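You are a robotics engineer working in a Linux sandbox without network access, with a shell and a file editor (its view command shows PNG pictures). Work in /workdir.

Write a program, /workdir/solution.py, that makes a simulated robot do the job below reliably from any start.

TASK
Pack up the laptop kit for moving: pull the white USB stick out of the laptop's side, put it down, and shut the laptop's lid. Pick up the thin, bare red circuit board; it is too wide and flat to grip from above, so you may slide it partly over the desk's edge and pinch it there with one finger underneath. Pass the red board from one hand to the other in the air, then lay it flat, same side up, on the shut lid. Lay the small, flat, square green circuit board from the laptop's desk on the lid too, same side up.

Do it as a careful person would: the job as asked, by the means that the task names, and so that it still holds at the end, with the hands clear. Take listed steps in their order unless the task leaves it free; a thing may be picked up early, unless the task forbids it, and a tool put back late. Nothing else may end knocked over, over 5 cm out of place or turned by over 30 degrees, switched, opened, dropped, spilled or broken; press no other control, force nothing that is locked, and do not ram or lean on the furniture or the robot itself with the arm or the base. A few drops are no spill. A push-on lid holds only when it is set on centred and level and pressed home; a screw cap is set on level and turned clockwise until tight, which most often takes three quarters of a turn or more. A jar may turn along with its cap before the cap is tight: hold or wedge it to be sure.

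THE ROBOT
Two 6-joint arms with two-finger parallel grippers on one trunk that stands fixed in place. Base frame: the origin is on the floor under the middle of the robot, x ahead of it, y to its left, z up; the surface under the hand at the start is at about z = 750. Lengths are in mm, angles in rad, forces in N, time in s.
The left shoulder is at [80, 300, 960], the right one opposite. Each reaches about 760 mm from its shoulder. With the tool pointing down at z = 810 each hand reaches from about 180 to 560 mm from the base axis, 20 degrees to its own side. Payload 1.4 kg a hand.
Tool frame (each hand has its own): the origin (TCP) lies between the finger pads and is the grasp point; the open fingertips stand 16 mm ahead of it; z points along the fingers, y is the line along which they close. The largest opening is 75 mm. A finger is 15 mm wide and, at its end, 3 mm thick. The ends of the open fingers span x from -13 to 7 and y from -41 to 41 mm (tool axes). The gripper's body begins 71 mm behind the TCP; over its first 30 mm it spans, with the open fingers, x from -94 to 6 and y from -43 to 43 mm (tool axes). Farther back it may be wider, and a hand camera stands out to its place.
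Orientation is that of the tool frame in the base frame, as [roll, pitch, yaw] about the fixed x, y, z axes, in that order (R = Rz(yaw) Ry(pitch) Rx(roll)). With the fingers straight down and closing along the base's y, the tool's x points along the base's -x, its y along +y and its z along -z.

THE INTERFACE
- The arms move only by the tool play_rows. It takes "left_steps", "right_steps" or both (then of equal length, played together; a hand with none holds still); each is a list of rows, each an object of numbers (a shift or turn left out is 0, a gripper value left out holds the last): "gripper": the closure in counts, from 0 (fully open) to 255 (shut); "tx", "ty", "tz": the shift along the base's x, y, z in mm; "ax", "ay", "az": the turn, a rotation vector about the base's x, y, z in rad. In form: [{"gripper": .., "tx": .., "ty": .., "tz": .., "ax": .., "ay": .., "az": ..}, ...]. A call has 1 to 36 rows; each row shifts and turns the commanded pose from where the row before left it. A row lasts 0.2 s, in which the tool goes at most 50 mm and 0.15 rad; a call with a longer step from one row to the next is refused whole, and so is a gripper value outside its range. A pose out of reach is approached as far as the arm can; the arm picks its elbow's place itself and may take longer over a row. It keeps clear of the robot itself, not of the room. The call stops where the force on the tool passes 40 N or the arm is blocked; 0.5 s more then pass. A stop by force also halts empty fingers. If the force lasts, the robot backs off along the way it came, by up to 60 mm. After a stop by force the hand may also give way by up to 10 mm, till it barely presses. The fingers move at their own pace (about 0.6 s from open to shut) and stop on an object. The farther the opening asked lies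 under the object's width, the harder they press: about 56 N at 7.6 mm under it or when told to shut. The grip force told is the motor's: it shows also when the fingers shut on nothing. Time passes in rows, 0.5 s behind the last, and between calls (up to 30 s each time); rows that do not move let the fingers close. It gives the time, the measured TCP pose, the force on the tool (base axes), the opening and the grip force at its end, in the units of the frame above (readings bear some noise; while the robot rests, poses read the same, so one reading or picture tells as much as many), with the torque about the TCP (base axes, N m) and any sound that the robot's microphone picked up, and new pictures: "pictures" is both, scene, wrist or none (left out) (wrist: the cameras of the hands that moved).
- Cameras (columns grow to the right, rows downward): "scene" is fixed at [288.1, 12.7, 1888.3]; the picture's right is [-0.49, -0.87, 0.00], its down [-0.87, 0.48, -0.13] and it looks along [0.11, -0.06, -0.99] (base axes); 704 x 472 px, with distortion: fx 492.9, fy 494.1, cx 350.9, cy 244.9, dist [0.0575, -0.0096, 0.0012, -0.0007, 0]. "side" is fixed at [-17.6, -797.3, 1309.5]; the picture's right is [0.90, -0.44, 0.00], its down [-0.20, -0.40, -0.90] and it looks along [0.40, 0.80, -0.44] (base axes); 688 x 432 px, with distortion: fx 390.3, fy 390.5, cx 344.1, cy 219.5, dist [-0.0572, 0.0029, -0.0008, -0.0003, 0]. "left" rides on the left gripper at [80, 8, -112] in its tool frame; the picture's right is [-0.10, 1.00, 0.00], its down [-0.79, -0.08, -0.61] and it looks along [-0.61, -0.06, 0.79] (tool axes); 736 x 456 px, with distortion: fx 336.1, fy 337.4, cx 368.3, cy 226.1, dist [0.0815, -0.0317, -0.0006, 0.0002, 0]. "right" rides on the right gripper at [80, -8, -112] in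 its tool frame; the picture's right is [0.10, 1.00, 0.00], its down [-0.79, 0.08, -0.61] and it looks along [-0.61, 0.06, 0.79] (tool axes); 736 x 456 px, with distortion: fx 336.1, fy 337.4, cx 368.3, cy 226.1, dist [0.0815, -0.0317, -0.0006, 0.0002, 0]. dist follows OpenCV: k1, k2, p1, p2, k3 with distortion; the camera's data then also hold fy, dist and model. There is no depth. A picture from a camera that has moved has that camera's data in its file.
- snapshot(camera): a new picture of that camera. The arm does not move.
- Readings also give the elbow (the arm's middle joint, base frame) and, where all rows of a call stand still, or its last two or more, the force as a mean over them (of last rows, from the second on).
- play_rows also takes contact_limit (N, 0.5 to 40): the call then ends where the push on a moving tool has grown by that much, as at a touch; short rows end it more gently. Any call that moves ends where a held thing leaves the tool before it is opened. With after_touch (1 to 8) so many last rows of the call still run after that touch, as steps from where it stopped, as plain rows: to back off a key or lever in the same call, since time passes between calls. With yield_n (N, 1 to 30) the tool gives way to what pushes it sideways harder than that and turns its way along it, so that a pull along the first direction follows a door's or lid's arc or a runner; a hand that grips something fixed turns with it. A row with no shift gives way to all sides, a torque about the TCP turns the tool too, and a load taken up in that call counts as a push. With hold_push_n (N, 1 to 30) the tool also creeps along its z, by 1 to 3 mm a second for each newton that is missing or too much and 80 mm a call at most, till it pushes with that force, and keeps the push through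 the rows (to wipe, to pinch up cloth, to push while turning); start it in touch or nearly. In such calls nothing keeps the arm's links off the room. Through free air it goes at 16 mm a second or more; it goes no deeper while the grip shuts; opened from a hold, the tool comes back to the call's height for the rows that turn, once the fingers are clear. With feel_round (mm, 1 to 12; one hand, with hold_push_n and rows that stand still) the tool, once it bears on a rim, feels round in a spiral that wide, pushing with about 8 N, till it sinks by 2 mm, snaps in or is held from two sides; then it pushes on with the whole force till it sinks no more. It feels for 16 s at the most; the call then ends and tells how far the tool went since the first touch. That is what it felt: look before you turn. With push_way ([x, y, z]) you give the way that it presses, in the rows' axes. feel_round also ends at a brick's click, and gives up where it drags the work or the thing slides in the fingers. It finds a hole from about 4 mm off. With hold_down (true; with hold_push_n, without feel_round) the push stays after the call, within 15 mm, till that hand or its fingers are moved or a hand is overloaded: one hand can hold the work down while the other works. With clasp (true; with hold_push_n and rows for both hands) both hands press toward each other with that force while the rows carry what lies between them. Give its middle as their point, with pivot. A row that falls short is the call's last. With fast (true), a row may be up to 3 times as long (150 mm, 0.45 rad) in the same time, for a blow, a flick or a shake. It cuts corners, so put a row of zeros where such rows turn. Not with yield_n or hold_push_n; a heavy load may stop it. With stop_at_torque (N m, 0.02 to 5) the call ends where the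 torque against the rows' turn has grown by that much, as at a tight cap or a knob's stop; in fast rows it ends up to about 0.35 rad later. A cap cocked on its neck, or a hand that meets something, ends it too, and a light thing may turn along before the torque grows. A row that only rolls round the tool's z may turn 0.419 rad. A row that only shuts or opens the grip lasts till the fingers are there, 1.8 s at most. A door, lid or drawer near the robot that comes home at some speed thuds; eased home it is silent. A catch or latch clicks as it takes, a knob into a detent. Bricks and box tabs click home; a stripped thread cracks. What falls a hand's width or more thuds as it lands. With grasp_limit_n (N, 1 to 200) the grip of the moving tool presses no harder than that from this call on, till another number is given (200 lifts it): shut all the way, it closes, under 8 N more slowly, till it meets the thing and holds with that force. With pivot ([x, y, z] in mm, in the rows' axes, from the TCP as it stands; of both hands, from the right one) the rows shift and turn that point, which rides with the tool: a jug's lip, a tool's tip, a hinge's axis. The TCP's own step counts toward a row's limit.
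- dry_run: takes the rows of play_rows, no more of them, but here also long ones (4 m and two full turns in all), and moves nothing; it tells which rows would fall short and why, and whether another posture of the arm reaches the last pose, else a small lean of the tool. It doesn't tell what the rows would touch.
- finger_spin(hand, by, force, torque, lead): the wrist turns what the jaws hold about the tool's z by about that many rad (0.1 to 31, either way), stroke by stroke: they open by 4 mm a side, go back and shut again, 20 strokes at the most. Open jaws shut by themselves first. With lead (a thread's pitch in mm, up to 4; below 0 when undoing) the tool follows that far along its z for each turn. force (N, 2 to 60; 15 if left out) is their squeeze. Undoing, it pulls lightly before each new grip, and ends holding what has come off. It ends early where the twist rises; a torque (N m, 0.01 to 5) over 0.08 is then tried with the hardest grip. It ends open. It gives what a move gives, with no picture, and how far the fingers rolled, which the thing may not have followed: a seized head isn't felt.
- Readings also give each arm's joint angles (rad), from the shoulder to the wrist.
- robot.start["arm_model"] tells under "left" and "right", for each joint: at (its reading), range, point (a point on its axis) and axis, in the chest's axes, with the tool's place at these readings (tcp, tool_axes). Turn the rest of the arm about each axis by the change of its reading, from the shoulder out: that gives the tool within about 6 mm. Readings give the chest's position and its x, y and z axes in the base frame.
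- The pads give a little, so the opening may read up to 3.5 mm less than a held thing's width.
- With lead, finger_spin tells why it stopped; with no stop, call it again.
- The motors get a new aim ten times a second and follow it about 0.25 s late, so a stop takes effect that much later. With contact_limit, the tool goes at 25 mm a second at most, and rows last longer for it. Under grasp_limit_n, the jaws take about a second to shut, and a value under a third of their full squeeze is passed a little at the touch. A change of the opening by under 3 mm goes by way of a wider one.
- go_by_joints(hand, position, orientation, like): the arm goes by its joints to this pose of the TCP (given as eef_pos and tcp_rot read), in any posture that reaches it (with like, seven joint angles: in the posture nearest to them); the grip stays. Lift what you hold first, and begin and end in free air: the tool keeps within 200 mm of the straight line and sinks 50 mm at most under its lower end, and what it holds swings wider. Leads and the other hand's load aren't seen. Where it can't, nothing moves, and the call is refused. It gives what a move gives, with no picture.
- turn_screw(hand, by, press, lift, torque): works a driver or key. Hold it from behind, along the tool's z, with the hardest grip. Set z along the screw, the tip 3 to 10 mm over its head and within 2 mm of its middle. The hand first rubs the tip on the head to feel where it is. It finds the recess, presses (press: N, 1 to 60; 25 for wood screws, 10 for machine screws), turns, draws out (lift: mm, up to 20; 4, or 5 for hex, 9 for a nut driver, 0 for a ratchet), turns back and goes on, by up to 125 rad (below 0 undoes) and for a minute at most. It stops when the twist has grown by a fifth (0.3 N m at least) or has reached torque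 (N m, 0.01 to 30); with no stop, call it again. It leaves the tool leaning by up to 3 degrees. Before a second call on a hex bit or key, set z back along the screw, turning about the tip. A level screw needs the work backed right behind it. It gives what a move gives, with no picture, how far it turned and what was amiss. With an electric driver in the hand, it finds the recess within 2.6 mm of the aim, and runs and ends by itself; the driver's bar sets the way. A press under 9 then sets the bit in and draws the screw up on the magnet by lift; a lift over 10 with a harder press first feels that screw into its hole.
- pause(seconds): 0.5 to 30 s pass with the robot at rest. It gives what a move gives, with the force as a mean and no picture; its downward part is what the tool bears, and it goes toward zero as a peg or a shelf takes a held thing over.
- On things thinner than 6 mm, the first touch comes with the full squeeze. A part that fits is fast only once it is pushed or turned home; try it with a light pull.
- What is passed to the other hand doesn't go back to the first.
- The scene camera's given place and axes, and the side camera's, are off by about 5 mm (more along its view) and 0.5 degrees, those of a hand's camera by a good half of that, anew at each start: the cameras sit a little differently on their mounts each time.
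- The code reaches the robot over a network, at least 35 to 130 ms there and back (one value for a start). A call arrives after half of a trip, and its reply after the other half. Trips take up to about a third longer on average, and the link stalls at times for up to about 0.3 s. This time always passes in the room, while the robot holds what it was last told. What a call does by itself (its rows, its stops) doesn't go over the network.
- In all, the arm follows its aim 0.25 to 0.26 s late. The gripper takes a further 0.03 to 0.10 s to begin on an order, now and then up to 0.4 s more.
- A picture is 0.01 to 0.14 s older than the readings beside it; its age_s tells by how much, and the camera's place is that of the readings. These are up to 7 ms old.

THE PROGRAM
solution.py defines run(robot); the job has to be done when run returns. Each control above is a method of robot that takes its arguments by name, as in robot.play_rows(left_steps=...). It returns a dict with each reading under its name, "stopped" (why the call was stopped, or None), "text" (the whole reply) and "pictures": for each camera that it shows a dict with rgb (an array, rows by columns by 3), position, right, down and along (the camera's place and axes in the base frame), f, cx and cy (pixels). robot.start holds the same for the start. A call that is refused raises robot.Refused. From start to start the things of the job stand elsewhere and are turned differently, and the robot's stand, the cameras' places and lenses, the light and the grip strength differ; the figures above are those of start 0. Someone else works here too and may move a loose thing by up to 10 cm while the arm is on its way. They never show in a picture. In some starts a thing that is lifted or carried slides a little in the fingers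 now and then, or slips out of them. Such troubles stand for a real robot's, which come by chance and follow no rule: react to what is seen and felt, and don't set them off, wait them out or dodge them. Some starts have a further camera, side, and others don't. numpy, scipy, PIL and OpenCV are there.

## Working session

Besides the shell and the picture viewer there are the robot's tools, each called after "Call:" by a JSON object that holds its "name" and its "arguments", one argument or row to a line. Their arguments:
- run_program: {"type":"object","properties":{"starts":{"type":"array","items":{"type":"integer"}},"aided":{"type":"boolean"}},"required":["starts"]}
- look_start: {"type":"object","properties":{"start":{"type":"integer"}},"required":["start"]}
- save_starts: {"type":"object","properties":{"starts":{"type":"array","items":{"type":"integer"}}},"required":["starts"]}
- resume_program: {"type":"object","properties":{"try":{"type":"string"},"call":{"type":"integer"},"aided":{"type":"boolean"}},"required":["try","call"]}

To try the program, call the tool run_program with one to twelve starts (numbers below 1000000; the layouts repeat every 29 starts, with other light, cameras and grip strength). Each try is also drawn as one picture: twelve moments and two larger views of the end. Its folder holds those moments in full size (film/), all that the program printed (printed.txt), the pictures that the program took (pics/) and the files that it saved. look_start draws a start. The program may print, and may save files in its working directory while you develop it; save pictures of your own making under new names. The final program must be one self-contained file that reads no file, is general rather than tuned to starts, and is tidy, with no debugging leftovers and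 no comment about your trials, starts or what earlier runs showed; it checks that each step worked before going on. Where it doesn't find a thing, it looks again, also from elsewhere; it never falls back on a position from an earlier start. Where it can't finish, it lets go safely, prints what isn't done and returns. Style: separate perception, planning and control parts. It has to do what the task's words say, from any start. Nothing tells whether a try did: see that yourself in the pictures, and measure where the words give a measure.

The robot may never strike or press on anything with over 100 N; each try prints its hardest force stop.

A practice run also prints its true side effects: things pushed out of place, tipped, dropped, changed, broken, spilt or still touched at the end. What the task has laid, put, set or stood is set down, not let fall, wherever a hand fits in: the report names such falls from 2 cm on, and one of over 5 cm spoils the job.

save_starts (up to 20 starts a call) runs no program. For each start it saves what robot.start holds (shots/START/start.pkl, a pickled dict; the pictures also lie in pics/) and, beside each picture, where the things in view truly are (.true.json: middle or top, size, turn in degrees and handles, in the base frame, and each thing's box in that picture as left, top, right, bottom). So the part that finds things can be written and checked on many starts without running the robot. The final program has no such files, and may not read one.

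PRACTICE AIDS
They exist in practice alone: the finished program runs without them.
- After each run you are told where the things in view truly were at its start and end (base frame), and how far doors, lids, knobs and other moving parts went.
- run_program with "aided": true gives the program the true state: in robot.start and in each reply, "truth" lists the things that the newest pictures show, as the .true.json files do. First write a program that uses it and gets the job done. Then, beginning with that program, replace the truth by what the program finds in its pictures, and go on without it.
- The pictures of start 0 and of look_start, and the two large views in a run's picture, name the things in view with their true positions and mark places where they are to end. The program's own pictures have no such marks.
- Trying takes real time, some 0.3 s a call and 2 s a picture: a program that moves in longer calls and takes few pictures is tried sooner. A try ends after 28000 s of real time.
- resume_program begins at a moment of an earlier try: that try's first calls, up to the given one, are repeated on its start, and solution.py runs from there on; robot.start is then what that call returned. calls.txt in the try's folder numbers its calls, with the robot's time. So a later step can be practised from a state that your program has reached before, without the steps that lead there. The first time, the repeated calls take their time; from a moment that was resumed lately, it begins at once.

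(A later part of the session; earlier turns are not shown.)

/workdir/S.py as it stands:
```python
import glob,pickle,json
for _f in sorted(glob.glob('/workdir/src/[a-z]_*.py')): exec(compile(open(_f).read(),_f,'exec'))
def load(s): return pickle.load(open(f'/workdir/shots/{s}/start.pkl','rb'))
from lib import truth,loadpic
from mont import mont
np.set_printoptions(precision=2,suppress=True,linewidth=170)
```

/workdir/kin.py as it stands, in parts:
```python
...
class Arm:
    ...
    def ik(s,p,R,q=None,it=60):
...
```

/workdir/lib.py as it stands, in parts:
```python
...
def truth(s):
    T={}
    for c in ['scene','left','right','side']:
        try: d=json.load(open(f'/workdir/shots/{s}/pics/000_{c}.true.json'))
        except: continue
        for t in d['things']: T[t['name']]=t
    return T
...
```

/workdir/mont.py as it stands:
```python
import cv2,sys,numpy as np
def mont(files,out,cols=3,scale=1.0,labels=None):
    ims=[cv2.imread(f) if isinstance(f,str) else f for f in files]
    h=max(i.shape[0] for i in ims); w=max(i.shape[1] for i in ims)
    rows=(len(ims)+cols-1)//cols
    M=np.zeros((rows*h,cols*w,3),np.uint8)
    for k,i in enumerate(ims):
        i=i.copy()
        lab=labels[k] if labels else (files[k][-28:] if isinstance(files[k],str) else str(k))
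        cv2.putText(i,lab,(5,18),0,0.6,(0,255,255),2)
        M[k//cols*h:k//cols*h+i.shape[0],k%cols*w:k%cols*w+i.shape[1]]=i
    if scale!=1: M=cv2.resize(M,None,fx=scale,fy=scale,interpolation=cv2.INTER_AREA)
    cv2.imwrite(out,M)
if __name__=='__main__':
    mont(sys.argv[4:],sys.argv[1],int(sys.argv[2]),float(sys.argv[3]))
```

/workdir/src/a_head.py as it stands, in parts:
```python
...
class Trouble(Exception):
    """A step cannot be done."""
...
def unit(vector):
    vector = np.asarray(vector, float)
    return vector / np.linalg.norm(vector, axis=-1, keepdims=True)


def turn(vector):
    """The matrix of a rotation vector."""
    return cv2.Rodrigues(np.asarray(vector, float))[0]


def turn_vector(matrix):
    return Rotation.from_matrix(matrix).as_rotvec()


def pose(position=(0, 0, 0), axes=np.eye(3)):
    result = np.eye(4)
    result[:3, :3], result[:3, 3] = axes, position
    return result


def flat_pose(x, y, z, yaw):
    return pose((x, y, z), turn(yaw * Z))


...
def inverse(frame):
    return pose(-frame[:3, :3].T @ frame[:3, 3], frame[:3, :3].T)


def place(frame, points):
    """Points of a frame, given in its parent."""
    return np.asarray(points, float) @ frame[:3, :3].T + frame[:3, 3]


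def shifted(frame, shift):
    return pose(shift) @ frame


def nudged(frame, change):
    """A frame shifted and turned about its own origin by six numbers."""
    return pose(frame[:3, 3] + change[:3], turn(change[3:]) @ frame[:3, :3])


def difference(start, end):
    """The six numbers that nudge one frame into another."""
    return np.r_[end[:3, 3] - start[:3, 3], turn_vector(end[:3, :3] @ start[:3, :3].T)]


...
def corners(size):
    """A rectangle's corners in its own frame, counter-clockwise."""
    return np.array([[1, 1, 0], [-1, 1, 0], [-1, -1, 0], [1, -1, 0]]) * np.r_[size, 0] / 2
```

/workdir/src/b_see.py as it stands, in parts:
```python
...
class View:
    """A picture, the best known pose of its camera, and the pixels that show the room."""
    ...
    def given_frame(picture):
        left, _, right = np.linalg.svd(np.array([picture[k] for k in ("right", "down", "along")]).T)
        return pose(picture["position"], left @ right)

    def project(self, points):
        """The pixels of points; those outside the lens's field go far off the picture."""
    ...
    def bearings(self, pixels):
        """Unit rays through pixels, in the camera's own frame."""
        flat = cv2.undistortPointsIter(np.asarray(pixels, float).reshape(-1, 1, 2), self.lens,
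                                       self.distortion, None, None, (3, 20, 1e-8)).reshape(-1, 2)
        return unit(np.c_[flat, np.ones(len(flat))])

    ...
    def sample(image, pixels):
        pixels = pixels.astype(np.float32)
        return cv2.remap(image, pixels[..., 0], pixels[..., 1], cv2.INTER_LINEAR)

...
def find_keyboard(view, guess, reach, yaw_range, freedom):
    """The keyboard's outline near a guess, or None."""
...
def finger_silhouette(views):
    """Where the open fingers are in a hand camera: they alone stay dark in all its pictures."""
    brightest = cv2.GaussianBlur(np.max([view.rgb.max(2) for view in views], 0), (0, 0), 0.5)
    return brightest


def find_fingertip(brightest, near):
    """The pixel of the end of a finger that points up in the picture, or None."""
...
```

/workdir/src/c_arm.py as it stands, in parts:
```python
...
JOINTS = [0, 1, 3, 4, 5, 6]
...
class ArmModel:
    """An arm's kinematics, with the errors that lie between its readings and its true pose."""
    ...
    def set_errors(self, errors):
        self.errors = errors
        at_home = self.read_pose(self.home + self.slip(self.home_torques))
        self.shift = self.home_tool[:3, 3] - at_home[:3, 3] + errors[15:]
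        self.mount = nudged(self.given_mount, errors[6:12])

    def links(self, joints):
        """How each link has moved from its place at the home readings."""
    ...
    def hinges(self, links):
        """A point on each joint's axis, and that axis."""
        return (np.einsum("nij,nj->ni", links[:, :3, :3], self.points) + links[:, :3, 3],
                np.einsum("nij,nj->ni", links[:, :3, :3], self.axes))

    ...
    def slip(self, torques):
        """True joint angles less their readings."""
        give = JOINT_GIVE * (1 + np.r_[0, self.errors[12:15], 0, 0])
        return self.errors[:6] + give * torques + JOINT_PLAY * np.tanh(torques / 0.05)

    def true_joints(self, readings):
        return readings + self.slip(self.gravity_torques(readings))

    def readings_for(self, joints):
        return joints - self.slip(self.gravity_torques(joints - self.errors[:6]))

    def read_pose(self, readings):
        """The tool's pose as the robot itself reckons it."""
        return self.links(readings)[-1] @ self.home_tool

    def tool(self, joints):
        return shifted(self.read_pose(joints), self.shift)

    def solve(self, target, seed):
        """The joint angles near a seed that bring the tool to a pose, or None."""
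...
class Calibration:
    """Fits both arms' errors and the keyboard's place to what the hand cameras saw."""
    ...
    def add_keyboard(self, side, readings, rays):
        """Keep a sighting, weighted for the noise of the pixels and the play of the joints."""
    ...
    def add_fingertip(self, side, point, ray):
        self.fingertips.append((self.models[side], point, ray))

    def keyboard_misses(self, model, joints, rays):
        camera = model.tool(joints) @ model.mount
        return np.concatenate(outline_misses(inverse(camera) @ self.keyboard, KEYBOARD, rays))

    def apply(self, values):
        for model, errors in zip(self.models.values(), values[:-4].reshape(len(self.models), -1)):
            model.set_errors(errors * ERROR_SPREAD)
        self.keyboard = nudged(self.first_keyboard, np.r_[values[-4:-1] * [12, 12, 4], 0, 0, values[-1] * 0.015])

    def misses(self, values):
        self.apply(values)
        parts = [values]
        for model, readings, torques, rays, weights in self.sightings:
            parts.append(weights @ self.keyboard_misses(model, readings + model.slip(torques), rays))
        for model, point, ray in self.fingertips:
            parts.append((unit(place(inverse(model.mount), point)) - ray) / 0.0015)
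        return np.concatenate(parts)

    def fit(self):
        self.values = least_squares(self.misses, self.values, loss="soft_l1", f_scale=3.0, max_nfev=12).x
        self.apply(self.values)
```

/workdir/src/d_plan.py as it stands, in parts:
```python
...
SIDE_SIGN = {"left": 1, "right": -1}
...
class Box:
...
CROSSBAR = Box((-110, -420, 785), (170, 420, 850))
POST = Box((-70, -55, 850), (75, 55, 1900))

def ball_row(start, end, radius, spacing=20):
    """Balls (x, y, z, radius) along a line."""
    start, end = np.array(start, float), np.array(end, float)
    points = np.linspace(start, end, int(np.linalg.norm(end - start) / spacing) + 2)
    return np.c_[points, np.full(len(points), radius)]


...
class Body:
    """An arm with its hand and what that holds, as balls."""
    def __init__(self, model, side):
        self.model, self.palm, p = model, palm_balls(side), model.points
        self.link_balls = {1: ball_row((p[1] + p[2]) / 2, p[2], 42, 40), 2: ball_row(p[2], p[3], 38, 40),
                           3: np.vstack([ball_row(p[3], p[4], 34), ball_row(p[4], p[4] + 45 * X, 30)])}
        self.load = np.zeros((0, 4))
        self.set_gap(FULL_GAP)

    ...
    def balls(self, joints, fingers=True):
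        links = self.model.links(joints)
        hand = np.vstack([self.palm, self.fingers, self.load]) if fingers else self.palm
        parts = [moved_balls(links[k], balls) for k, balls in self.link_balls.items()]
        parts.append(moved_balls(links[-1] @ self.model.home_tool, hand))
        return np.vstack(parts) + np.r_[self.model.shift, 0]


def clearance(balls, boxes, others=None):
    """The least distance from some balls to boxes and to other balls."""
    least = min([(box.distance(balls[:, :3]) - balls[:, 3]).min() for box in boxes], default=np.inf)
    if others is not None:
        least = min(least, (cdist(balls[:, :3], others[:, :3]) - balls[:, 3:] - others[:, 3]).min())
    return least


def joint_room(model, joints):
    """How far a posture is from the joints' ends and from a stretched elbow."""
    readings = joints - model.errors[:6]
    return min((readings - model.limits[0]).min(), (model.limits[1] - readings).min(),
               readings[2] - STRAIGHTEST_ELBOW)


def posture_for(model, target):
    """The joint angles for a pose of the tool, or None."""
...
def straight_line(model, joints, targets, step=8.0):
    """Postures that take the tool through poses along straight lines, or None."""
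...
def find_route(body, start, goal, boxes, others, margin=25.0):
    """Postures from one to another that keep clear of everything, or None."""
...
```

View /workdir/v/a.png

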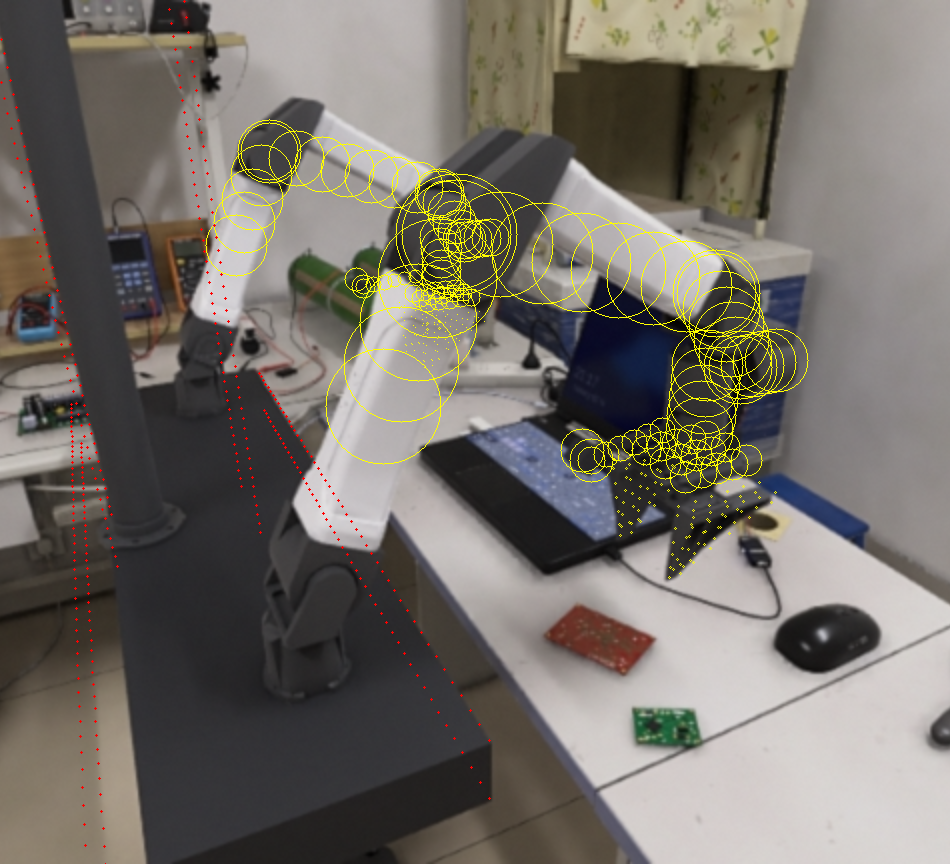

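```bash
cd /workdir && python3 - <<'EOF'
p='src/d_plan.py';s=open(p).read()
s=s.replace("POST = Box((-70, -55, 850), (75, 55, 1900))","POST = Box((-110, -50, 850), (-10, 50, 1900))")
s=s.replace('''        self.link_balls = {1: ball_row((p[1] + p[2]) / 2, p[2], 42, 40), 2: ball_row(p[2], p[3], 38, 40),
''','''        self.link_balls = {1: ball_row((p[1] + p[2]) / 2, p[2], 42, 40),
                           2: ball_row(p[2] + (30, 0, 52), p[3], 36, 40),
''')
open(p,'w').write(s)
EOF
cat > t14.py <<'EOF'
from S import *
import sys
st=load(0);rng=np.random.default_rng(1)
DOWN=np.diag([-1.,1,-1])
def boxes(K):
    hinge=K@pose((116,-1,3),turn(Y*np.radians(109)))
    return [Box((-136,-203,-23),(122,180,0),K),Box((-243,-191,-3),(5,191,9),hinge),CROSSBAR,Box((200,-900,700),(900,900,790))]
Ks=[flat_pose(x+8,y+12,772.5,.06) for x in (444,494) for y in (-23,77)]
models={k:ArmModel(st,k) for k in ('left','right')};bodies={k:Body(models[k],k) for k in models}
s0,log=pickle.load(open('runs/004_start0/cal.pkl','rb'))
hid={k:cv2.dilate((finger_silhouette([View(r['pictures'][k]) for sd,_,_,r in log if sd==k])<70).astype(np.uint8),np.ones((15,15)))>0 for k in models}
def target(K,side,c):
    g=SIDE_SIGN[side];x,y,z,roll,tx,ty=c
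    return pose((K[0,3]+x,K[1,3]+g*y,K[2,3]+z),turn((g*tx,ty,0))@turn(g*roll*Z)@DOWN)
NE=len(ERROR_SPREAD)
def info(K,side,c):
    m=models[side];m.set_errors(np.zeros(NE));T=target(K,side,c);q=posture_for(m,T)
    if q is None or joint_room(m,q)<.2 or clearance(bodies[side].balls(q),boxes(K))<45: return None
    v=View(st['pictures'][side],T@m.mount,hid[side]);C=place(K,corners(KEYBOARD));rays=[]
    for a,b in zip(C,np.roll(C,-1,0)):
        P=a+np.linspace(.05,.95,24)[:,None]*(b-a);u=v.project(P);ok=(v.sample(v.clear,u[None])[0]>.99)&(u>25).all(1)&(u<[710,430]).all(1)
        rays.append(unit(place(inverse(v.frame),P[ok])))
    n=[len(r) for r in rays]
    if sorted(n)[1]<9: return None
    cal=Calibration({side:m},K);cal.add_keyboard(side,m.readings_for(q),rays);N=len(cal.values);f0=cal.misses(cal.values)[N:]
    J=np.array([(cal.misses(cal.values+1e-3*e)[N:]-f0)/1e-3 for e in np.eye(N)]).T;m.set_errors(np.zeros(NE))
    return J.T@J
C=[];I=[]
cases=[(Ks[0],'left'),(Ks[3],'left'),(Ks[1],'right'),(Ks[2],'right'),(Ks[3],'right'),(Ks[2],'left')]
import time;t0=time.time()
while time.time()-t0<240:
    c=np.round([rng.uniform(-170,-10),rng.uniform(20,260),rng.uniform(70,230)],-1).tolist()+np.round([rng.uniform(-1.9,1.9),rng.uniform(-.8,.8),rng.uniform(-.8,.6)],1).tolist()
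    L=[]
    for K,side in cases:
        h=info(K,side,c)
        if h is None: break
        L.append(h)
    else: C.append(c);I.append(L)
pickle.dump((C,I),open('cands.pkl','wb'));print(len(C))
EOF
python3 t14.py
cat > t15.py <<'EOF'
exec(open('t14.py').read().split('C=[];I=[]')[0])
C,I=pickle.load(open('cands.pkl','rb'));I=np.array(I)
cases=[(Ks[0],'left'),(Ks[3],'left'),(Ks[1],'right'),(Ks[2],'right'),(Ks[3],'right'),(Ks[2],'left')]
def sens(K,side):
    m=models[side];g=SIDE_SIGN[side];Js=[]
    for T in [pose((480,g*240,770),turn(Z*1.5)@DOWN),pose((480,g*240,770),turn(-Z*1.5)@DOWN),pose((300,g*300,770),DOWN),pose((380,g*400,770),turn(Z*1)@DOWN),pose((420,0,800),DOWN),pose((200,g*420,760),turn(-X*g*1.0)@turn(Z*g*0)@DOWN),pose((380,g*50,850),turn(-X*g*1.1)@DOWN)]:
        m.set_errors(np.zeros(NE));q=posture_for(m,T)
        if q is None: print('no',T[:3,3]);continue
        r=m.readings_for(q);J=[]
        for e in np.eye(NE):
            m.set_errors(1e-3*e*ERROR_SPREAD);J.append(difference(T,m.tool(m.true_joints(r)))*1e3)
        m.set_errors(np.zeros(NE));J=np.array(J).T-(difference(T,m.tool(m.true_joints(r)))*1e3)[:,None]
        Jk=np.zeros((6,4));Jk[:3,:3]=-np.diag([12,12,4]);Jk[:,3]=-.015*np.r_[np.cross(Z,T[:3,3]-K[:3,3]),Z]
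        Js.append(np.c_[J,Jk]*np.array([1,1,1,100,100,100])[:,None])
    return np.vstack(Js)
S_=[sens(*c) for c in cases]
P=np.eye(NE+4);P[6:12,6:12]+=np.diag([1,10,1,1,1,1])
def cost(sel):
    return np.sqrt(np.mean([np.trace(S@np.linalg.solve(P+I[sel,k].sum(0),S.T))/len(S)*6 for k,S in enumerate(S_)]))
for N in (3,4,5,6,8):
    sel=list(range(N))
    for it in range(3):
        for i in range(N):
            sel[i]=min(range(len(C)),key=lambda j:cost(sel[:i]+[j]+sel[i+1:]))
    print(N,cost(sel),sorted([C[i] for i in sel],key=lambda c:c[3]))
EOF
python3 t15.py
```

```text
1924
no [480. 240. 770.]
no [480. 240. 770.]
no [480. 240. 770.]
3 2.136675276322133 [[-110.0, 110.0, 120.0, -1.5, 0.4, -0.8], [-20.0, 220.0, 80.0, -0.9, -0.7, -0.6], [-30.0, 120.0, 90.0, 1.4, -0.6, 0.2]]
4 1.81916521281925 [[-110.0, 110.0, 120.0, -1.5, 0.4, -0.8], [-10.0, 230.0, 100.0, -1.2, -0.8, -0.1], [-80.0, 80.0, 120.0, 1.1, -0.5, -0.8], [-30.0, 120.0, 90.0, 1.4, -0.6, 0.2]]
5 1.6251906303559394 [[-140.0, 120.0, 100.0, -1.8, 0.5, -0.4], [-10.0, 230.0, 100.0, -1.2, -0.8, -0.1], [-20.0, 220.0, 80.0, -0.9, -0.7, -0.6], [-120.0, 130.0, 110.0, 0.9, -0.6, 0.3], [-80.0, 80.0, 120.0, 1.1, -0.5, -0.8]]
6 1.473454907161253 [[-140.0, 120.0, 100.0, -1.8, 0.5, -0.4], [-20.0, 220.0, 80.0, -0.9, -0.7, -0.6], [-20.0, 150.0, 100.0, -0.6, -0.7, 0.0], [-80.0, 120.0, 90.0, 0.4, 0.6, -0.6], [-140.0, 230.0, 100.0, 0.7, -0.8, 0.0], [-80.0, 80.0, 120.0, 1.1, -0.5, -0.8]]
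8 1.2923495759147965 [[-140.0, 120.0, 100.0, -1.8, 0.5, -0.4], [-110.0, 190.0, 120.0, -1.6, -0.1, -0.8], [-10.0, 230.0, 100.0, -1.2, -0.8, -0.1], [-20.0, 220.0, 80.0, -0.9, -0.7, -0.6], [-80.0, 120.0, 90.0, 0.4, 0.6, -0.6], [-140.0, 230.0, 100.0, 0.7, -0.8, 0.0], [-80.0, 80.0, 120.0, 1.1, -0.5, -0.8], [-30.0, 120.0, 90.0, 1.4, -0.6, 0.2]]
```

```bash
cd /workdir && cat > t16.py <<'EOF'
from S import *
D=pickle.load(open('calfit.pkl','rb'));L=[]
def plan_view(v,F,x0,x1,y0,y1,res):
    xs=np.arange(x1,x0,-res);ys=np.arange(y1,y0,-res);G=np.stack(list(np.meshgrid(xs,ys,indexing='ij'))+[np.zeros((len(xs),len(ys)))],-1)
    return v.sample(v.rgb,v.project(place(F,G)))[:,:,::-1].astype(np.uint8).copy()
for s in (0,2,8,17):
    st,log=pickle.load(open(f'runs/004_start{s}/cal.pkl','rb'));c=np.array(truth(s)['laptop']['centre'])
    K=flat_pose(c[0]+7.5,c[1]+12.3,772.5,np.radians(3.48));cand=[]
    for e in D[s,'left']:
        for sd,pc,Rc,r in log:
            if np.allclose(pc,e[5]): pic=r['pictures'][sd]
        v=View(pic,View.given_frame(e[2]));P=place(K,(-3,210,-7.5));u=v.project(P)
        if 40<u[0]<700 and 40<u[1]<410: cand.append((np.linalg.norm(P-v.frame[:3,3]),v))
    for d,v in sorted(cand,key=lambda a:a[0])[:3]:
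        im=plan_view(v,K@pose((0,0,-7.5)),-70,60,160,290,.4)
        for y in range(170,290,10): cv2.line(im,(int((290-y)/.4),0),(int((290-y)/.4),8 if y%50 else 20),(0,0,255))
        for x in range(-60,60,10): cv2.line(im,(0,int((60-x)/.4)),(8 if x%50 else 20,int((60-x)/.4)),(0,0,255))
        L.append(im)
mont(L,'v/a.png',4)
EOF
python3 t16.py
```

```text
(no output)
```

View /workdir/v/a.png

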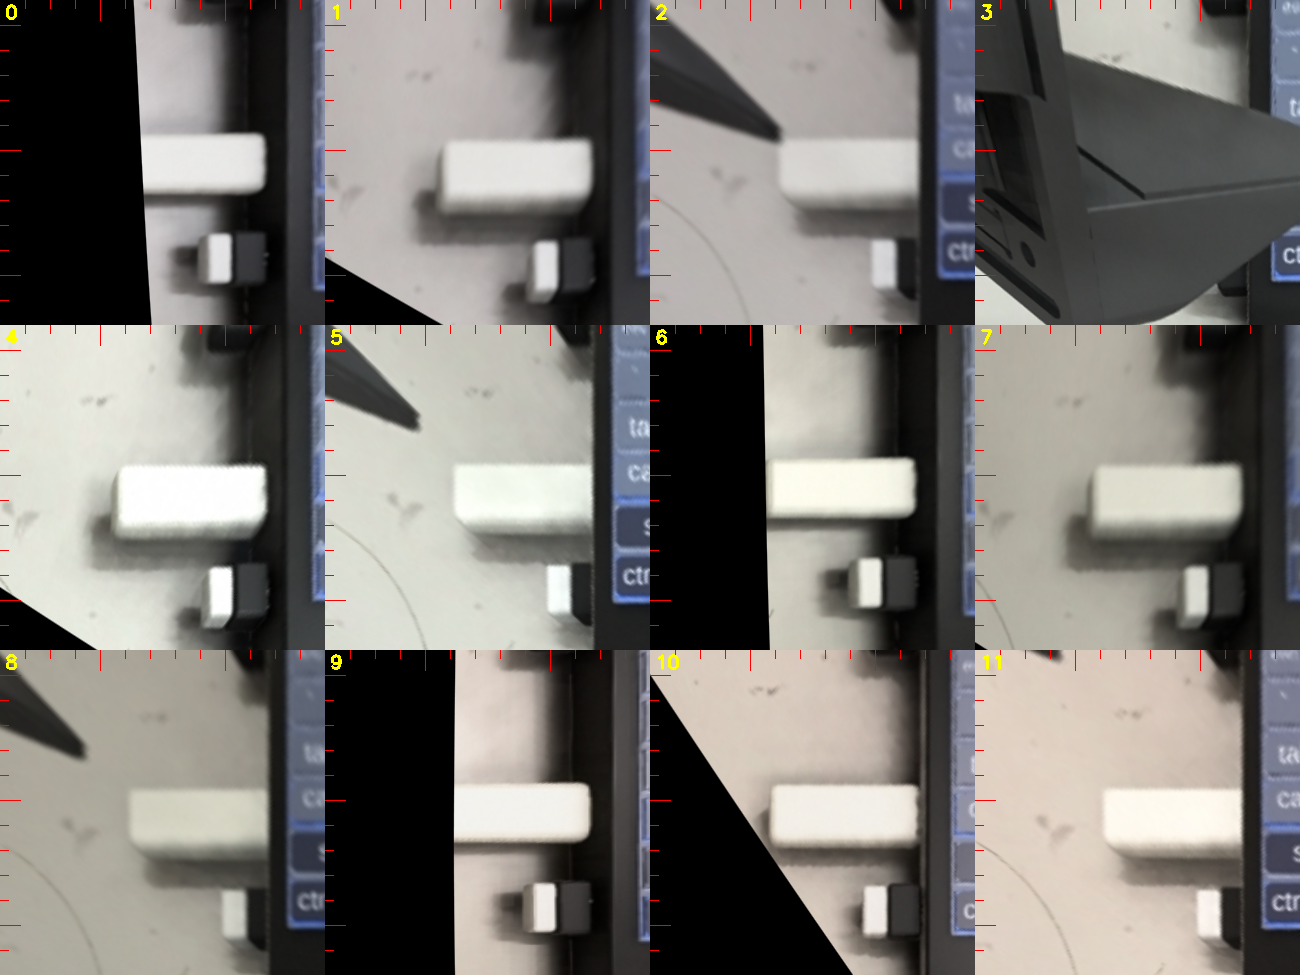

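```bash
cd /workdir && cat > src/e_control.py <<'EOF'


# ======================================================================
# Control
# ======================================================================

FRICTION_LAG = np.radians([0.09, 0.55, 0.44, 0.2, 0.3, 0.22])
ROW_LIMIT = 36


def thinned(poses, step):
    """Poses along a path, one for each row, starting and ending gently."""
    changes = np.array([difference(a, b) for a, b in zip(poses, poses[1:])])
    lengths = np.maximum(np.linalg.norm(changes[:, :3], axis=1), 290 * np.linalg.norm(changes[:, 3:], axis=1))
    marks = np.r_[0, np.cumsum(lengths + 1e-9)]
    for count in itertools.count(1):
        ranks = np.arange(count)
        paces = np.minimum(0.4 + 0.3 * np.minimum(ranks, ranks[::-1]), 1.0)
        if paces.sum() * step >= marks[-1]:
            break
    places = np.interp(np.cumsum(paces) / paces.sum() * marks[-1], marks, np.arange(len(marks)))
    before = np.minimum(places.astype(int), len(changes) - 1)
    return [nudged(poses[k], changes[k] * (at - k)) for k, at in zip(before, places)]


class Arm:
    """Moves one arm in true poses, making up for its errors and its joints' friction."""

    def __init__(self, robot, side):
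        self.robot, self.side = robot, side
        self.model = ArmModel(robot.start, side)
        self.body = Body(self.model, side)
        self.hidden = None
        self.note(robot.start)
        self.forget_aim()

    def note(self, reply):
        self.reply = reply
        self.readings = np.array(reply[self.side + "_joint angles"], float)[JOINTS]
        self.gap = reply[self.side + "_finger_gap"]
        self.force = np.array(reply[self.side + "_force"], float)
        self.body.set_gap(self.gap)

    def forget_aim(self):
        """Take the arm's command to lie where the arm is, as it does after a stop."""
        self.aim, self.command = self.readings.copy(), self.readings.copy()
        self.heading = np.zeros(6)

    def joints(self):
        return self.model.true_joints(self.readings)

    def aimed_joints(self):
        return self.model.true_joints(self.aim)

    def tool(self):
        return self.model.tool(self.joints())

    def balls(self):
        return self.body.balls(self.joints())

    def play(self, rows, **options):
        """Play rows; tell whether they ran to their end."""
        for first in range(0, len(rows), ROW_LIMIT):
            self.note(self.robot.play_rows(**{self.side + "_steps": rows[first:first + ROW_LIMIT]}, **options))
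            if self.reply["stopped"]:
                self.forget_aim()
                return False
        return True

    def play_commands(self, commands, step, **options):
        start = self.model.read_pose(self.command)
        poses = [start] + thinned([start] + [self.model.read_pose(c) for c in commands], step)
        self.command = commands[-1]
        return self.play([dict(zip(("tx", "ty", "tz", "ax", "ay", "az"), difference(a, b).tolist()))
                          for a, b in zip(poses, poses[1:])], **options)

    def follow(self, path, step=36.0, **options):
        """Go through postures, each joint's command leading it by what its friction holds back."""
        commands, trim = [], self.command - self.aim - FRICTION_LAG * self.heading
        for joints in path:
            aim = self.model.readings_for(joints)
            self.heading = np.clip(self.heading + (aim - self.aim) / 0.001, -1, 1)
            self.aim = aim
            commands.append(aim + FRICTION_LAG * self.heading + trim)
        return self.play_commands(commands, step, **options)

    def miss(self):
        """How far the tool is from its aim."""
        return difference(self.tool(), self.model.tool(self.aimed_joints()))

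    def settle(self, tolerance=0.8):
        """In free air, correct the command until the tool is at its aim."""
        for _ in range(4):
            if np.linalg.norm(self.miss() * [1, 1, 1, 60, 60, 60]) < tolerance:
                return
            error = np.clip(self.aim - self.readings, -0.04, 0.04)
            heading = np.where(abs(error) > 0.0012, np.sign(error), self.heading)
            command = self.command + error * (abs(error) > 0.0012) + 0.7 * FRICTION_LAG * (heading - self.heading)
            self.heading = heading
            self.play_commands([command], 30.0)

    def glide(self, *targets, step=20.0, **options):
        """Take the tool through poses along straight lines."""
        path = straight_line(self.model, self.aimed_joints(), targets, min(step, 8.0))
        if path is None:
            raise Trouble(f"the {self.side} hand cannot reach its place")
        return self.follow(path, step, **options)

    def set_gap(self, gap, **options):
        closure = float(np.clip(255 * (1 - gap / FULL_GAP), 0, 255))
        self.play([{"gripper": closure}], **options)

    def look(self):
        self.play([{}], pictures="wrist")
        return self.view()

    def view(self):
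        return View(self.reply["pictures"][self.side], self.tool() @ self.model.mount, self.hidden)
EOF
cat > src/f_job.py <<'EOF'


# ======================================================================
# The job
# ======================================================================

DOWN = np.diag([-1.0, 1.0, -1.0])
# Places for the left hand from which its camera sees the keyboard: the tool's offset from
# the keyboard's middle, its roll, and its lean about x and y. The right hand mirrors them.
KEYBOARD_VIEWS = [(-140, 230, 100, 0.7, -0.8, 0.0), (-80, 80, 120, 1.1, -0.5, -0.8),
                  (-80, 120, 90, 0.4, 0.6, -0.6), (-20, 150, 100, -0.6, -0.7, 0.0),
                  (-20, 220, 80, -0.9, -0.7, -0.6), (-140, 120, 100, -1.8, 0.5, -0.4),
                  (-30, 120, 90, 1.4, -0.6, 0.2)]
HINGE = np.array([115.0, -1.5, 2.5])
LID_LENGTH, LID_WIDTH = 243.0, 382.0
LID_OPEN = np.radians(109)


class Job:
    def __init__(self, robot):
        self.robot = robot
        self.arms = {side: Arm(robot, side) for side in SIDE_SIGN}
        self.keyboard = None
        self.lid_angle = LID_OPEN

    def lid_frame(self, angle):
        return self.keyboard @ pose(HINGE, turn(angle * Y))

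    def desk_height(self):
        return self.keyboard[2, 3] - DECK_HEIGHT

    def boxes(self):
        return [CROSSBAR, POST, Box((205, -1200, 600), (1200, 1200, self.desk_height())),
                Box((-136, -203, -23), (122, 181, 0), self.keyboard),
                Box((-LID_LENGTH, -LID_WIDTH / 2, -3), (5, LID_WIDTH / 2, 9), self.lid_frame(self.lid_angle))]

    def other(self, arm):
        return next(other for other in self.arms.values() if other is not arm)

    def travel(self, arm, target, **options):
        goal = posture_for(arm.model, target)
        route = goal is not None and find_route(arm.body, arm.aimed_joints(), goal, self.boxes(), self.other(arm).balls())
        if not route:
            raise Trouble(f"no clear way for the {arm.side} hand")
        return arm.follow(route, **options)

    def park(self, arm):
        self.travel(arm, pose((330, 330 * SIDE_SIGN[arm.side], 900), DOWN))

    def calibrate(self):
        scene = View(self.robot.start["pictures"]["scene"])
        rough = find_keyboard(scene, flat_pose(470, 0, NOMINAL_DESK + DECK_HEIGHT, 0), (200, 250), 0.5,
                              [20, 20, 1e-3, 1e-3, 1e-3, 0.1])
        self.keyboard = rough.frame
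        shots = []
        for side, arm in self.arms.items():
            sign = SIDE_SIGN[side]
            views = [View(self.robot.start["pictures"][side])]
            for x, y, z, roll, lean_x, lean_y in KEYBOARD_VIEWS:
                axes = turn((sign * lean_x, lean_y, 0)) @ turn(sign * roll * Z) @ DOWN
                self.travel(arm, pose(self.keyboard[:3, 3] + (x, sign * y, z), axes))
                views.append(arm.look())
                shots.append((arm, arm.readings, views[-1]))
            self.park(arm)
            brightest = finger_silhouette(views)
            arm.hidden = cv2.dilate((brightest < 70).astype(np.uint8), np.ones((9, 9))) > 0
            views[0].frame = arm.model.mount
            arm.tips = []
            for tip in (FINGERTIP, FINGERTIP * [1, -1, 1]):
                pixel = find_fingertip(brightest, views[0].project(tip))
                if pixel is not None:
                    arm.tips.append((tip, views[0].bearings(pixel)[0]))
        calibration = Calibration({side: arm.model for side, arm in self.arms.items()}, self.keyboard)
        for side, arm in self.arms.items():
            for tip, ray in arm.tips:
                calibration.add_fingertip(side, tip, ray)
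        for reach, yaw_range, freedom in (((60, 60), 0.15, [20, 20, 20, 0.1, 0.1, 0.1]),
                                          ((9, 9), 0.0, [4, 4, 4, 0.015, 0.015, 0.015])):
            calibration.sightings = []
            for arm, readings, view in shots:
                view.frame = arm.model.tool(arm.model.true_joints(readings)) @ arm.model.mount
                view.clear[arm.hidden] = 0
                outline = find_keyboard(view, calibration.keyboard, reach, yaw_range, freedom)
                if outline is not None:
                    calibration.add_keyboard(arm.side, readings, outline.rays)
            calibration.fit_without_strays()
            log("cal", len(calibration.sightings), calibration.strays(), calibration.keyboard[:3, 3])
        self.keyboard = calibration.keyboard
EOF
cat >> src/c_arm.py <<'EOF'

    def strays(self):
        """For each sighting, its misses as a multiple of those to be expected."""
        return np.array([np.sqrt(np.mean(self.sighting_misses(*sighting) ** 2)) for sighting in self.sightings])

    def fit_without_strays(self):
        self.fit()
        while len(self.sightings) > 1 and self.strays().max() > 1.2:
            del self.sightings[self.strays().argmax()]
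            self.fit()
EOF
python3 - <<'EOF'
p='src/c_arm.py';s=open(p).read()
s=s.replace('''        for model, readings, torques, rays, weights in self.sightings:
            parts.append(weights @ self.keyboard_misses(model, readings + model.slip(torques), rays))
''','''        parts += [self.sighting_misses(*sighting) for sighting in self.sightings]
''')
s=s.replace('''    def apply(self, values):''','''    def sighting_misses(self, model, readings, torques, rays, weights):
        return weights @ self.keyboard_misses(model, readings + model.slip(torques), rays)

    def apply(self, values):''')
open(p,'w').write(s)
EOF
cat > dev_head.py <<'EOF'
import pickle, os, time
np.set_printoptions(precision=1, suppress=True, linewidth=200)
def log(*a):
    with open('log.txt','a') as f: print(*a, file=f)
def st(tag, arm):
    r=arm.reply;t=arm.tool()
    log(tag, 't%.1f'%r['clock'], 'tool',t[:3,3],'miss',arm.miss()*[1,1,1,57,57,57],'F',arm.force,'gap',arm.gap,r[arm.side+'_gripper_force'],r['stopped'] or '',r.get('sound') or '')
def tr(reply,*names):
    for t in reply.get('truth',[]):
        if any(n in t['name'] for n in names): log('   truth',{k:t[k] for k in ('name','centre','yaw','tilt','now','foot_top_z') if k in t})
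def snap(job,*names,cam='scene'):
    r=job.robot.snapshot(camera=cam);tr(r,*names);return r
def save(job,name):
    d=dict(job.__dict__);d.pop('robot');arms={}
    for k,a in d.pop('arms').items():
        arms[k]={n:v for n,v in a.__dict__.items() if n not in('robot','model','body')};arms[k]['errors']=a.model.errors;arms[k]['load']=a.body.load
    pickle.dump((d,arms,job.start0),open(name+'.pkl','wb'));log('saved',name,[a.reply['clock'] for a in job.arms.values()])
def restore(robot,path):
    d,arms,start0=pickle.load(open(path,'rb'));now=robot.start;robot.start=start0;job=Job(robot);robot.start=now;job.__dict__.update(d)
    for k,a in job.arms.items():
        a.model.set_errors(arms[k].pop('errors'));a.body.load=arms[k].pop('load');a.__dict__.update(arms[k]);a.body.set_gap(a.gap)
    return job
EOF
cat > build.py <<'EOF'
import glob,sys
s=''.join(open(f).read() for f in sorted(glob.glob('/workdir/src/[a-z]_*.py')))
if len(sys.argv)>1: s+='\n\n'+open('/workdir/dev_head.py').read()+open(sys.argv[1]).read()
open('/workdir/solution.py','w').write(s)
EOF
cat > x1.py <<'EOF'
def run(robot):
    job=Job(robot);job.start0=robot.start
    log(os.path.exists('/workdir/lib.py'),os.getcwd())
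    job.calibrate();tr(robot.start,'laptop','stick')
    for a in job.arms.values(): log(np.degrees(a.model.errors[:6]),a.model.errors[6:9],a.model.errors[15:])
    save(job,'cal')
    a=job.arms['left'];K=job.keyboard
    g=K@pose((-5.5,226,-4),turn(1.5708*Z)@DOWN)
    a.set_gap(46)
    job.travel(a,shifted(g,30*Z));st('hover',a);a.settle();st('settled',a);a.look();tr(a.reply,'stick')
    a.glide(g,step=8);st('down',a);a.settle();st('settled',a);a.look()
    a.set_gap(0,grasp_limit_n=40);st('grip',a);log(a.reply['text'])
    for k in range(1,6):
        a.glide(shifted(g,K[:3,1]*7*k),step=3);st('pull',a)
    a.look();tr(a.reply,'stick','laptop','receiver')
    a.glide(shifted(g,K[:3,1]*35-4*Z),step=3);st('lower',a)
    a.set_gap(40);st('open',a)
    a.glide(shifted(g,K[:3,1]*35+60*Z));a.look();tr(a.reply,'stick','laptop','receiver')
    save(job,'stick')
EOF
python3 build.py x1.py && cat > t17.py <<'EOF'
from S import *
st=load(0);m=ArmModel(st,'left')
for x in (444,494):
  for y in (-23,27,77):
    K=flat_pose(x+8,y+12,772.5,.06)
    print(x,y,[posture_for(m,K@pose((-5.5,226,-4),turn(r*Z)@DOWN)) for r in (1.57,-1.57)],(turn(1.57*Z)@DOWN)[:,0])
EOF
python3 t17.py
```

```text
444 -23 [None, array([ 0.34,  0.72,  1.75,  0.67,  1.57, -1.17])] [-0. -1.  0.]
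444 27 [array([-0.02,  0.64,  1.9 ,  0.61,  1.57,  1.61]), array([ 0.21,  0.68,  1.82,  0.64,  1.57, -1.3 ])] [-0. -1.  0.]
444 77 [array([-0.16,  0.65,  1.87,  0.62,  1.57,  1.47]), array([ 0.08,  0.66,  1.86,  0.62,  1.57, -1.43])] [-0. -1.  0.]
494 -23 [None, array([ 0.3 ,  0.87,  1.46,  0.81,  1.57, -1.21])] [-0. -1.  0.]
494 27 [array([-0.02,  0.79,  1.62,  0.74,  1.57,  1.61]), array([ 0.19,  0.83,  1.54,  0.77,  1.57, -1.32])] [-0. -1.  0.]
494 77 [array([-0.14,  0.8 ,  1.59,  0.75,  1.57,  1.49]), array([ 0.07,  0.81,  1.58,  0.76,  1.57, -1.44])] [-0. -1.  0.]
```

```bash
cd /workdir && cat > t17.py <<'EOF'
from S import *
st=load(0);m=ArmModel(st,'left')
K=flat_pose(452,-11,772.5,.06);T=K@pose((-5.5,226,-4),turn(1.57*Z)@DOWN)
import kin
a=kin.Arm(st,'left');print(a.ik(T[:3,3],T[:3,:3],[0,.6,1.9,.6,1.57,1.6]))
print(m.solve(T,[0,.6,1.9,.6,1.57,1.6]),posture_for(m,T),m.limits)
EOF
python3 t17.py
```

```text
(array([0.11, 0.65, 1.86, 0.63, 1.57, 1.74]), np.float64(0.011917412876245722))
[0.11 0.65 1.88 0.61 1.57 1.74] None [[-2.58 -1.54  0.03 -1.54  0.03 -2.06]
 [ 3.02  2.06  3.05  1.54  3.11  2.06]]
```

```bash
cd /workdir && cat >> t17.py <<'EOF'
target=T;model=m
toward = target[:3, 3] - 170 * target[:3, 2] - 44 * target[:3, 0] - model.points[0]
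seed = np.r_[np.arctan2(toward[1], toward[0]), model.home[1:]]
for _ in range(2):
    tool = model.tool(seed)
    seed[5] += turn_vector(target[:3, :3] @ tool[:3, :3].T) @ tool[:3, 2];print(seed)
print(toward)
EOF
python3 t17.py
```

```text
(array([0.11, 0.65, 1.86, 0.63, 1.57, 1.74]), np.float64(0.011917412876245722))
[0.11 0.65 1.88 0.61 1.57 1.74] None [[-2.58 -1.54  0.03 -1.54  0.03 -2.06]
 [ 3.02  2.06  3.05  1.54  3.11  2.06]]
[-0.11  0.47  1.63  1.05  1.57 -1.53]
[-0.11  0.47  1.63  1.05  1.57 -4.58]
[370.35 -41.61  19.3 ]
```

```bash
cd /workdir && python3 - <<'EOF'
p='src/d_plan.py';s=open(p).read()
s=s.replace('''    seed = np.r_[np.arctan2(toward[1], toward[0]), model.home[1:]]
    for _ in range(2):
        tool = model.tool(seed)
        seed[5] += turn_vector(target[:3, :3] @ tool[:3, :3].T) @ tool[:3, 2]
        seed = np.clip(seed, *model.limits)
    return model.solve(target, seed)
''','''    seed = np.r_[np.arctan2(toward[1], toward[0]) * model.axes[0, 2], model.home[1:]]
    seed[5] += difference(model.tool(seed), target)[3:] @ model.hinges(model.links(seed))[1][5]
    return model.solve(target, np.clip(seed, *model.limits))
''')
open(p,'w').write(s)
EOF
python3 t17.py | head -2; python3 -c "
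from S import *
print(load(0)['arm_model']['left']['axis'])"; python3 build.py x1.py
```

```text
(array([0.11, 0.65, 1.86, 0.63, 1.57, 1.74]), np.float64(0.011917412876245722))
[0.11 0.65 1.88 0.61 1.57 1.74] [0.11 0.65 1.88 0.61 1.57 1.74] [[-2.58 -1.54  0.03 -1.54  0.03 -2.06]
[[0.0, 0.0, -1.0], [-0.0037, 1.0, 0.0], [0.0, 0.0, 0.0], [-0.0037, 1.0, 0.0], [-0.0037, 1.0, 0.0], [1.0, 0.0037, 0.0002], [-0.0002, -0.004, 1.0]]
```

Call:
{"name": "run_program", "arguments": {
  "starts": [0,2],
  "aided": true
}}

```text
start 0: the program ran to its end; ended at 109 s after 54 calls; force stops 0; side effects: none; picture: runs/005_start0/film.png
truly, at the start (base frame, mm): white usb stick middle [486.0, 249.0, 761.0], turned 3.0 degrees; laptop lid middle [661.0, 48.0, 890.0], turned to 109.0 degrees (shut 0.0, open 109.0); bare circuit board middle [373.0, -271.0, 753.0], turned -64.0 degrees; laptop middle [494.0, 27.0, 761.0], turned 3.0 degrees; control board middle [359.0, -404.0, 755.0], turned 150.0 degrees; mouse receiver middle [448.0, 228.0, 761.0], turned 3.0 degrees; phone lead middle [383.0, 391.0, 758.0]; programmer lead middle [540.0, -266.0, 753.0]; laptop charging plug middle [571.0, 234.0, 761.0], turned 3.0 degrees; upload key middle [574.0, 201.0, 773.0], slid to -0.0 (shut 0.0, open 1.0); phone lead plug middle [549.0, 475.0, 843.0], turned -28.0 degrees; mouse middle [590.0, -385.0, 769.0], turned 0.0 degrees; phone charger middle [549.0, 475.0, 806.0], turned -28.0 degrees; phone lead connector middle [625.0, 298.0, 753.0], turned -59.0 degrees; mouse wheel middle [621.0, -385.0, 773.0], turned to 0.0 degrees (shut 0.0, open 360.0); plain power strip middle [592.0, 451.0, 764.0], turned -28.0 degrees
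truly, at the end (base frame, mm): white usb stick middle [486.0, 286.0, 754.0], turned 5.0 degrees; laptop lid middle [661.0, 48.0, 890.0], turned to 109.2 degrees (shut 0.0, open 109.0); bare circuit board middle [373.0, -271.0, 753.0], turned -64.0 degrees; laptop middle [494.0, 27.0, 761.0], turned 3.0 degrees; control board middle [359.0, -404.0, 755.0], turned 150.0 degrees; mouse receiver middle [448.0, 228.0, 761.0], turned 3.0 degrees; laptop charging plug middle [571.0, 234.0, 761.0], turned 3.0 degrees; upload key middle [574.0, 201.0, 773.0], slid to -0.0 (shut 0.0, open 1.0); phone lead middle [383.0, 391.0, 758.0]; phone lead connector middle [625.0, 298.0, 753.0], turned -59.0 degrees; phone charger middle [549.0, 475.0, 806.0], turned -28.0 degrees; plain power strip middle [592.0, 451.0, 764.0], turned -28.0 degrees; laptop charging lead middle [671.0, 336.0, 770.0]; laptop mains plug middle [669.0, 414.0, 803.0], turned -28.0 degrees; laptop power brick middle [692.0, 255.0, 764.0], turned 8.0 degrees; laptop mains cord middle [726.0, 293.0, 786.0]
truly, parts that move: laptop lid turns from 0 (shut) to 109 (open) degrees: 109 at the start, 109 to 109.2 on the way, 109.2 at the end; upload key slides from 0 (shut) to 1 (open) mm: -0 at the start, -0 to -0 on the way, -0 at the end; mouse wheel turns from 0 (shut) to 360 (open) degrees: 0 at the start, 0 to 0 on the way, 0 at the end; laptop power key slides from 0 (shut) to 1 (open) mm: -0 at the start, -0 to -0 on the way, -0 at the end

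start 2: the program ran to its end; ended at 108 s after 51 calls; force stops 0; side effects: none; picture: runs/005_start2/film.png
truly, at the start (base frame, mm): white usb stick middle [486.0, 199.0, 761.0], turned 3.0 degrees; laptop lid middle [661.0, -2.0, 890.0], turned to 109.0 degrees (shut 0.0, open 109.0); bare circuit board middle [326.0, -349.0, 753.0], turned 12.0 degrees; laptop middle [494.0, -23.0, 761.0], turned 3.0 degrees; control board middle [445.0, -436.0, 755.0], turned -12.0 degrees; phone lead middle [383.0, 341.0, 758.0]; mouse receiver middle [448.0, 178.0, 761.0], turned 3.0 degrees; programmer lead middle [540.0, -316.0, 753.0]; phone lead plug middle [549.0, 425.0, 843.0], turned -28.0 degrees; phone charger middle [549.0, 425.0, 806.0], turned -28.0 degrees; laptop charging plug middle [571.0, 184.0, 761.0], turned 3.0 degrees; plain power strip middle [592.0, 401.0, 764.0], turned -28.0 degrees; upload key middle [574.0, 151.0, 773.0], slid to -0.0 (shut 0.0, open 1.0); mouse middle [590.0, -435.0, 769.0], turned 0.0 degrees; laptop power key middle [593.0, -164.0, 773.0], slid to -0.0 (shut 0.0, open 1.0); phone lead connector middle [625.0, 248.0, 753.0], turned -59.0 degrees
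truly, at the end (base frame, mm): white usb stick middle [486.0, 224.0, 754.0], turned 1.0 degrees; laptop lid middle [661.0, -2.0, 890.0], turned to 109.1 degrees (shut 0.0, open 109.0); bare circuit board middle [326.0, -349.0, 753.0], turned 12.0 degrees; laptop middle [494.0, -23.0, 761.0], turned 3.0 degrees; control board middle [445.0, -436.0, 755.0], turned -12.0 degrees; mouse receiver middle [448.0, 178.0, 761.0], turned 3.0 degrees; laptop charging plug middle [571.0, 185.0, 761.0], turned 3.0 degrees; upload key middle [574.0, 151.0, 773.0], slid to -0.0 (shut 0.0, open 1.0); phone lead middle [383.0, 341.0, 758.0]; phone lead connector middle [625.0, 248.0, 753.0], turned -59.0 degrees; plain power strip middle [592.0, 401.0, 764.0], turned -28.0 degrees; laptop charging lead middle [671.0, 286.0, 770.0]; laptop power brick middle [692.0, 205.0, 764.0], turned 8.0 degrees; laptop mains plug middle [669.0, 364.0, 803.0], turned -28.0 degrees; laptop mains cord middle [726.0, 243.0, 786.0]; programmer lead middle [540.0, -316.0, 753.0]
truly, parts that move: laptop lid turns from 0 (shut) to 109 (open) degrees: 109 at the start, 109 to 109.1 on the way, 109.1 at the end; upload key slides from 0 (shut) to 1 (open) mm: -0 at the start, -0 to -0 on the way, -0 at the end; laptop power key slides from 0 (shut) to 1 (open) mm: -0 at the start, -0 to -0 on the way, -0 at the end; mouse wheel turns from 0 (shut) to 360 (open) degrees: 0 at the start, 0 to 0 on the way, 0 at the end
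```

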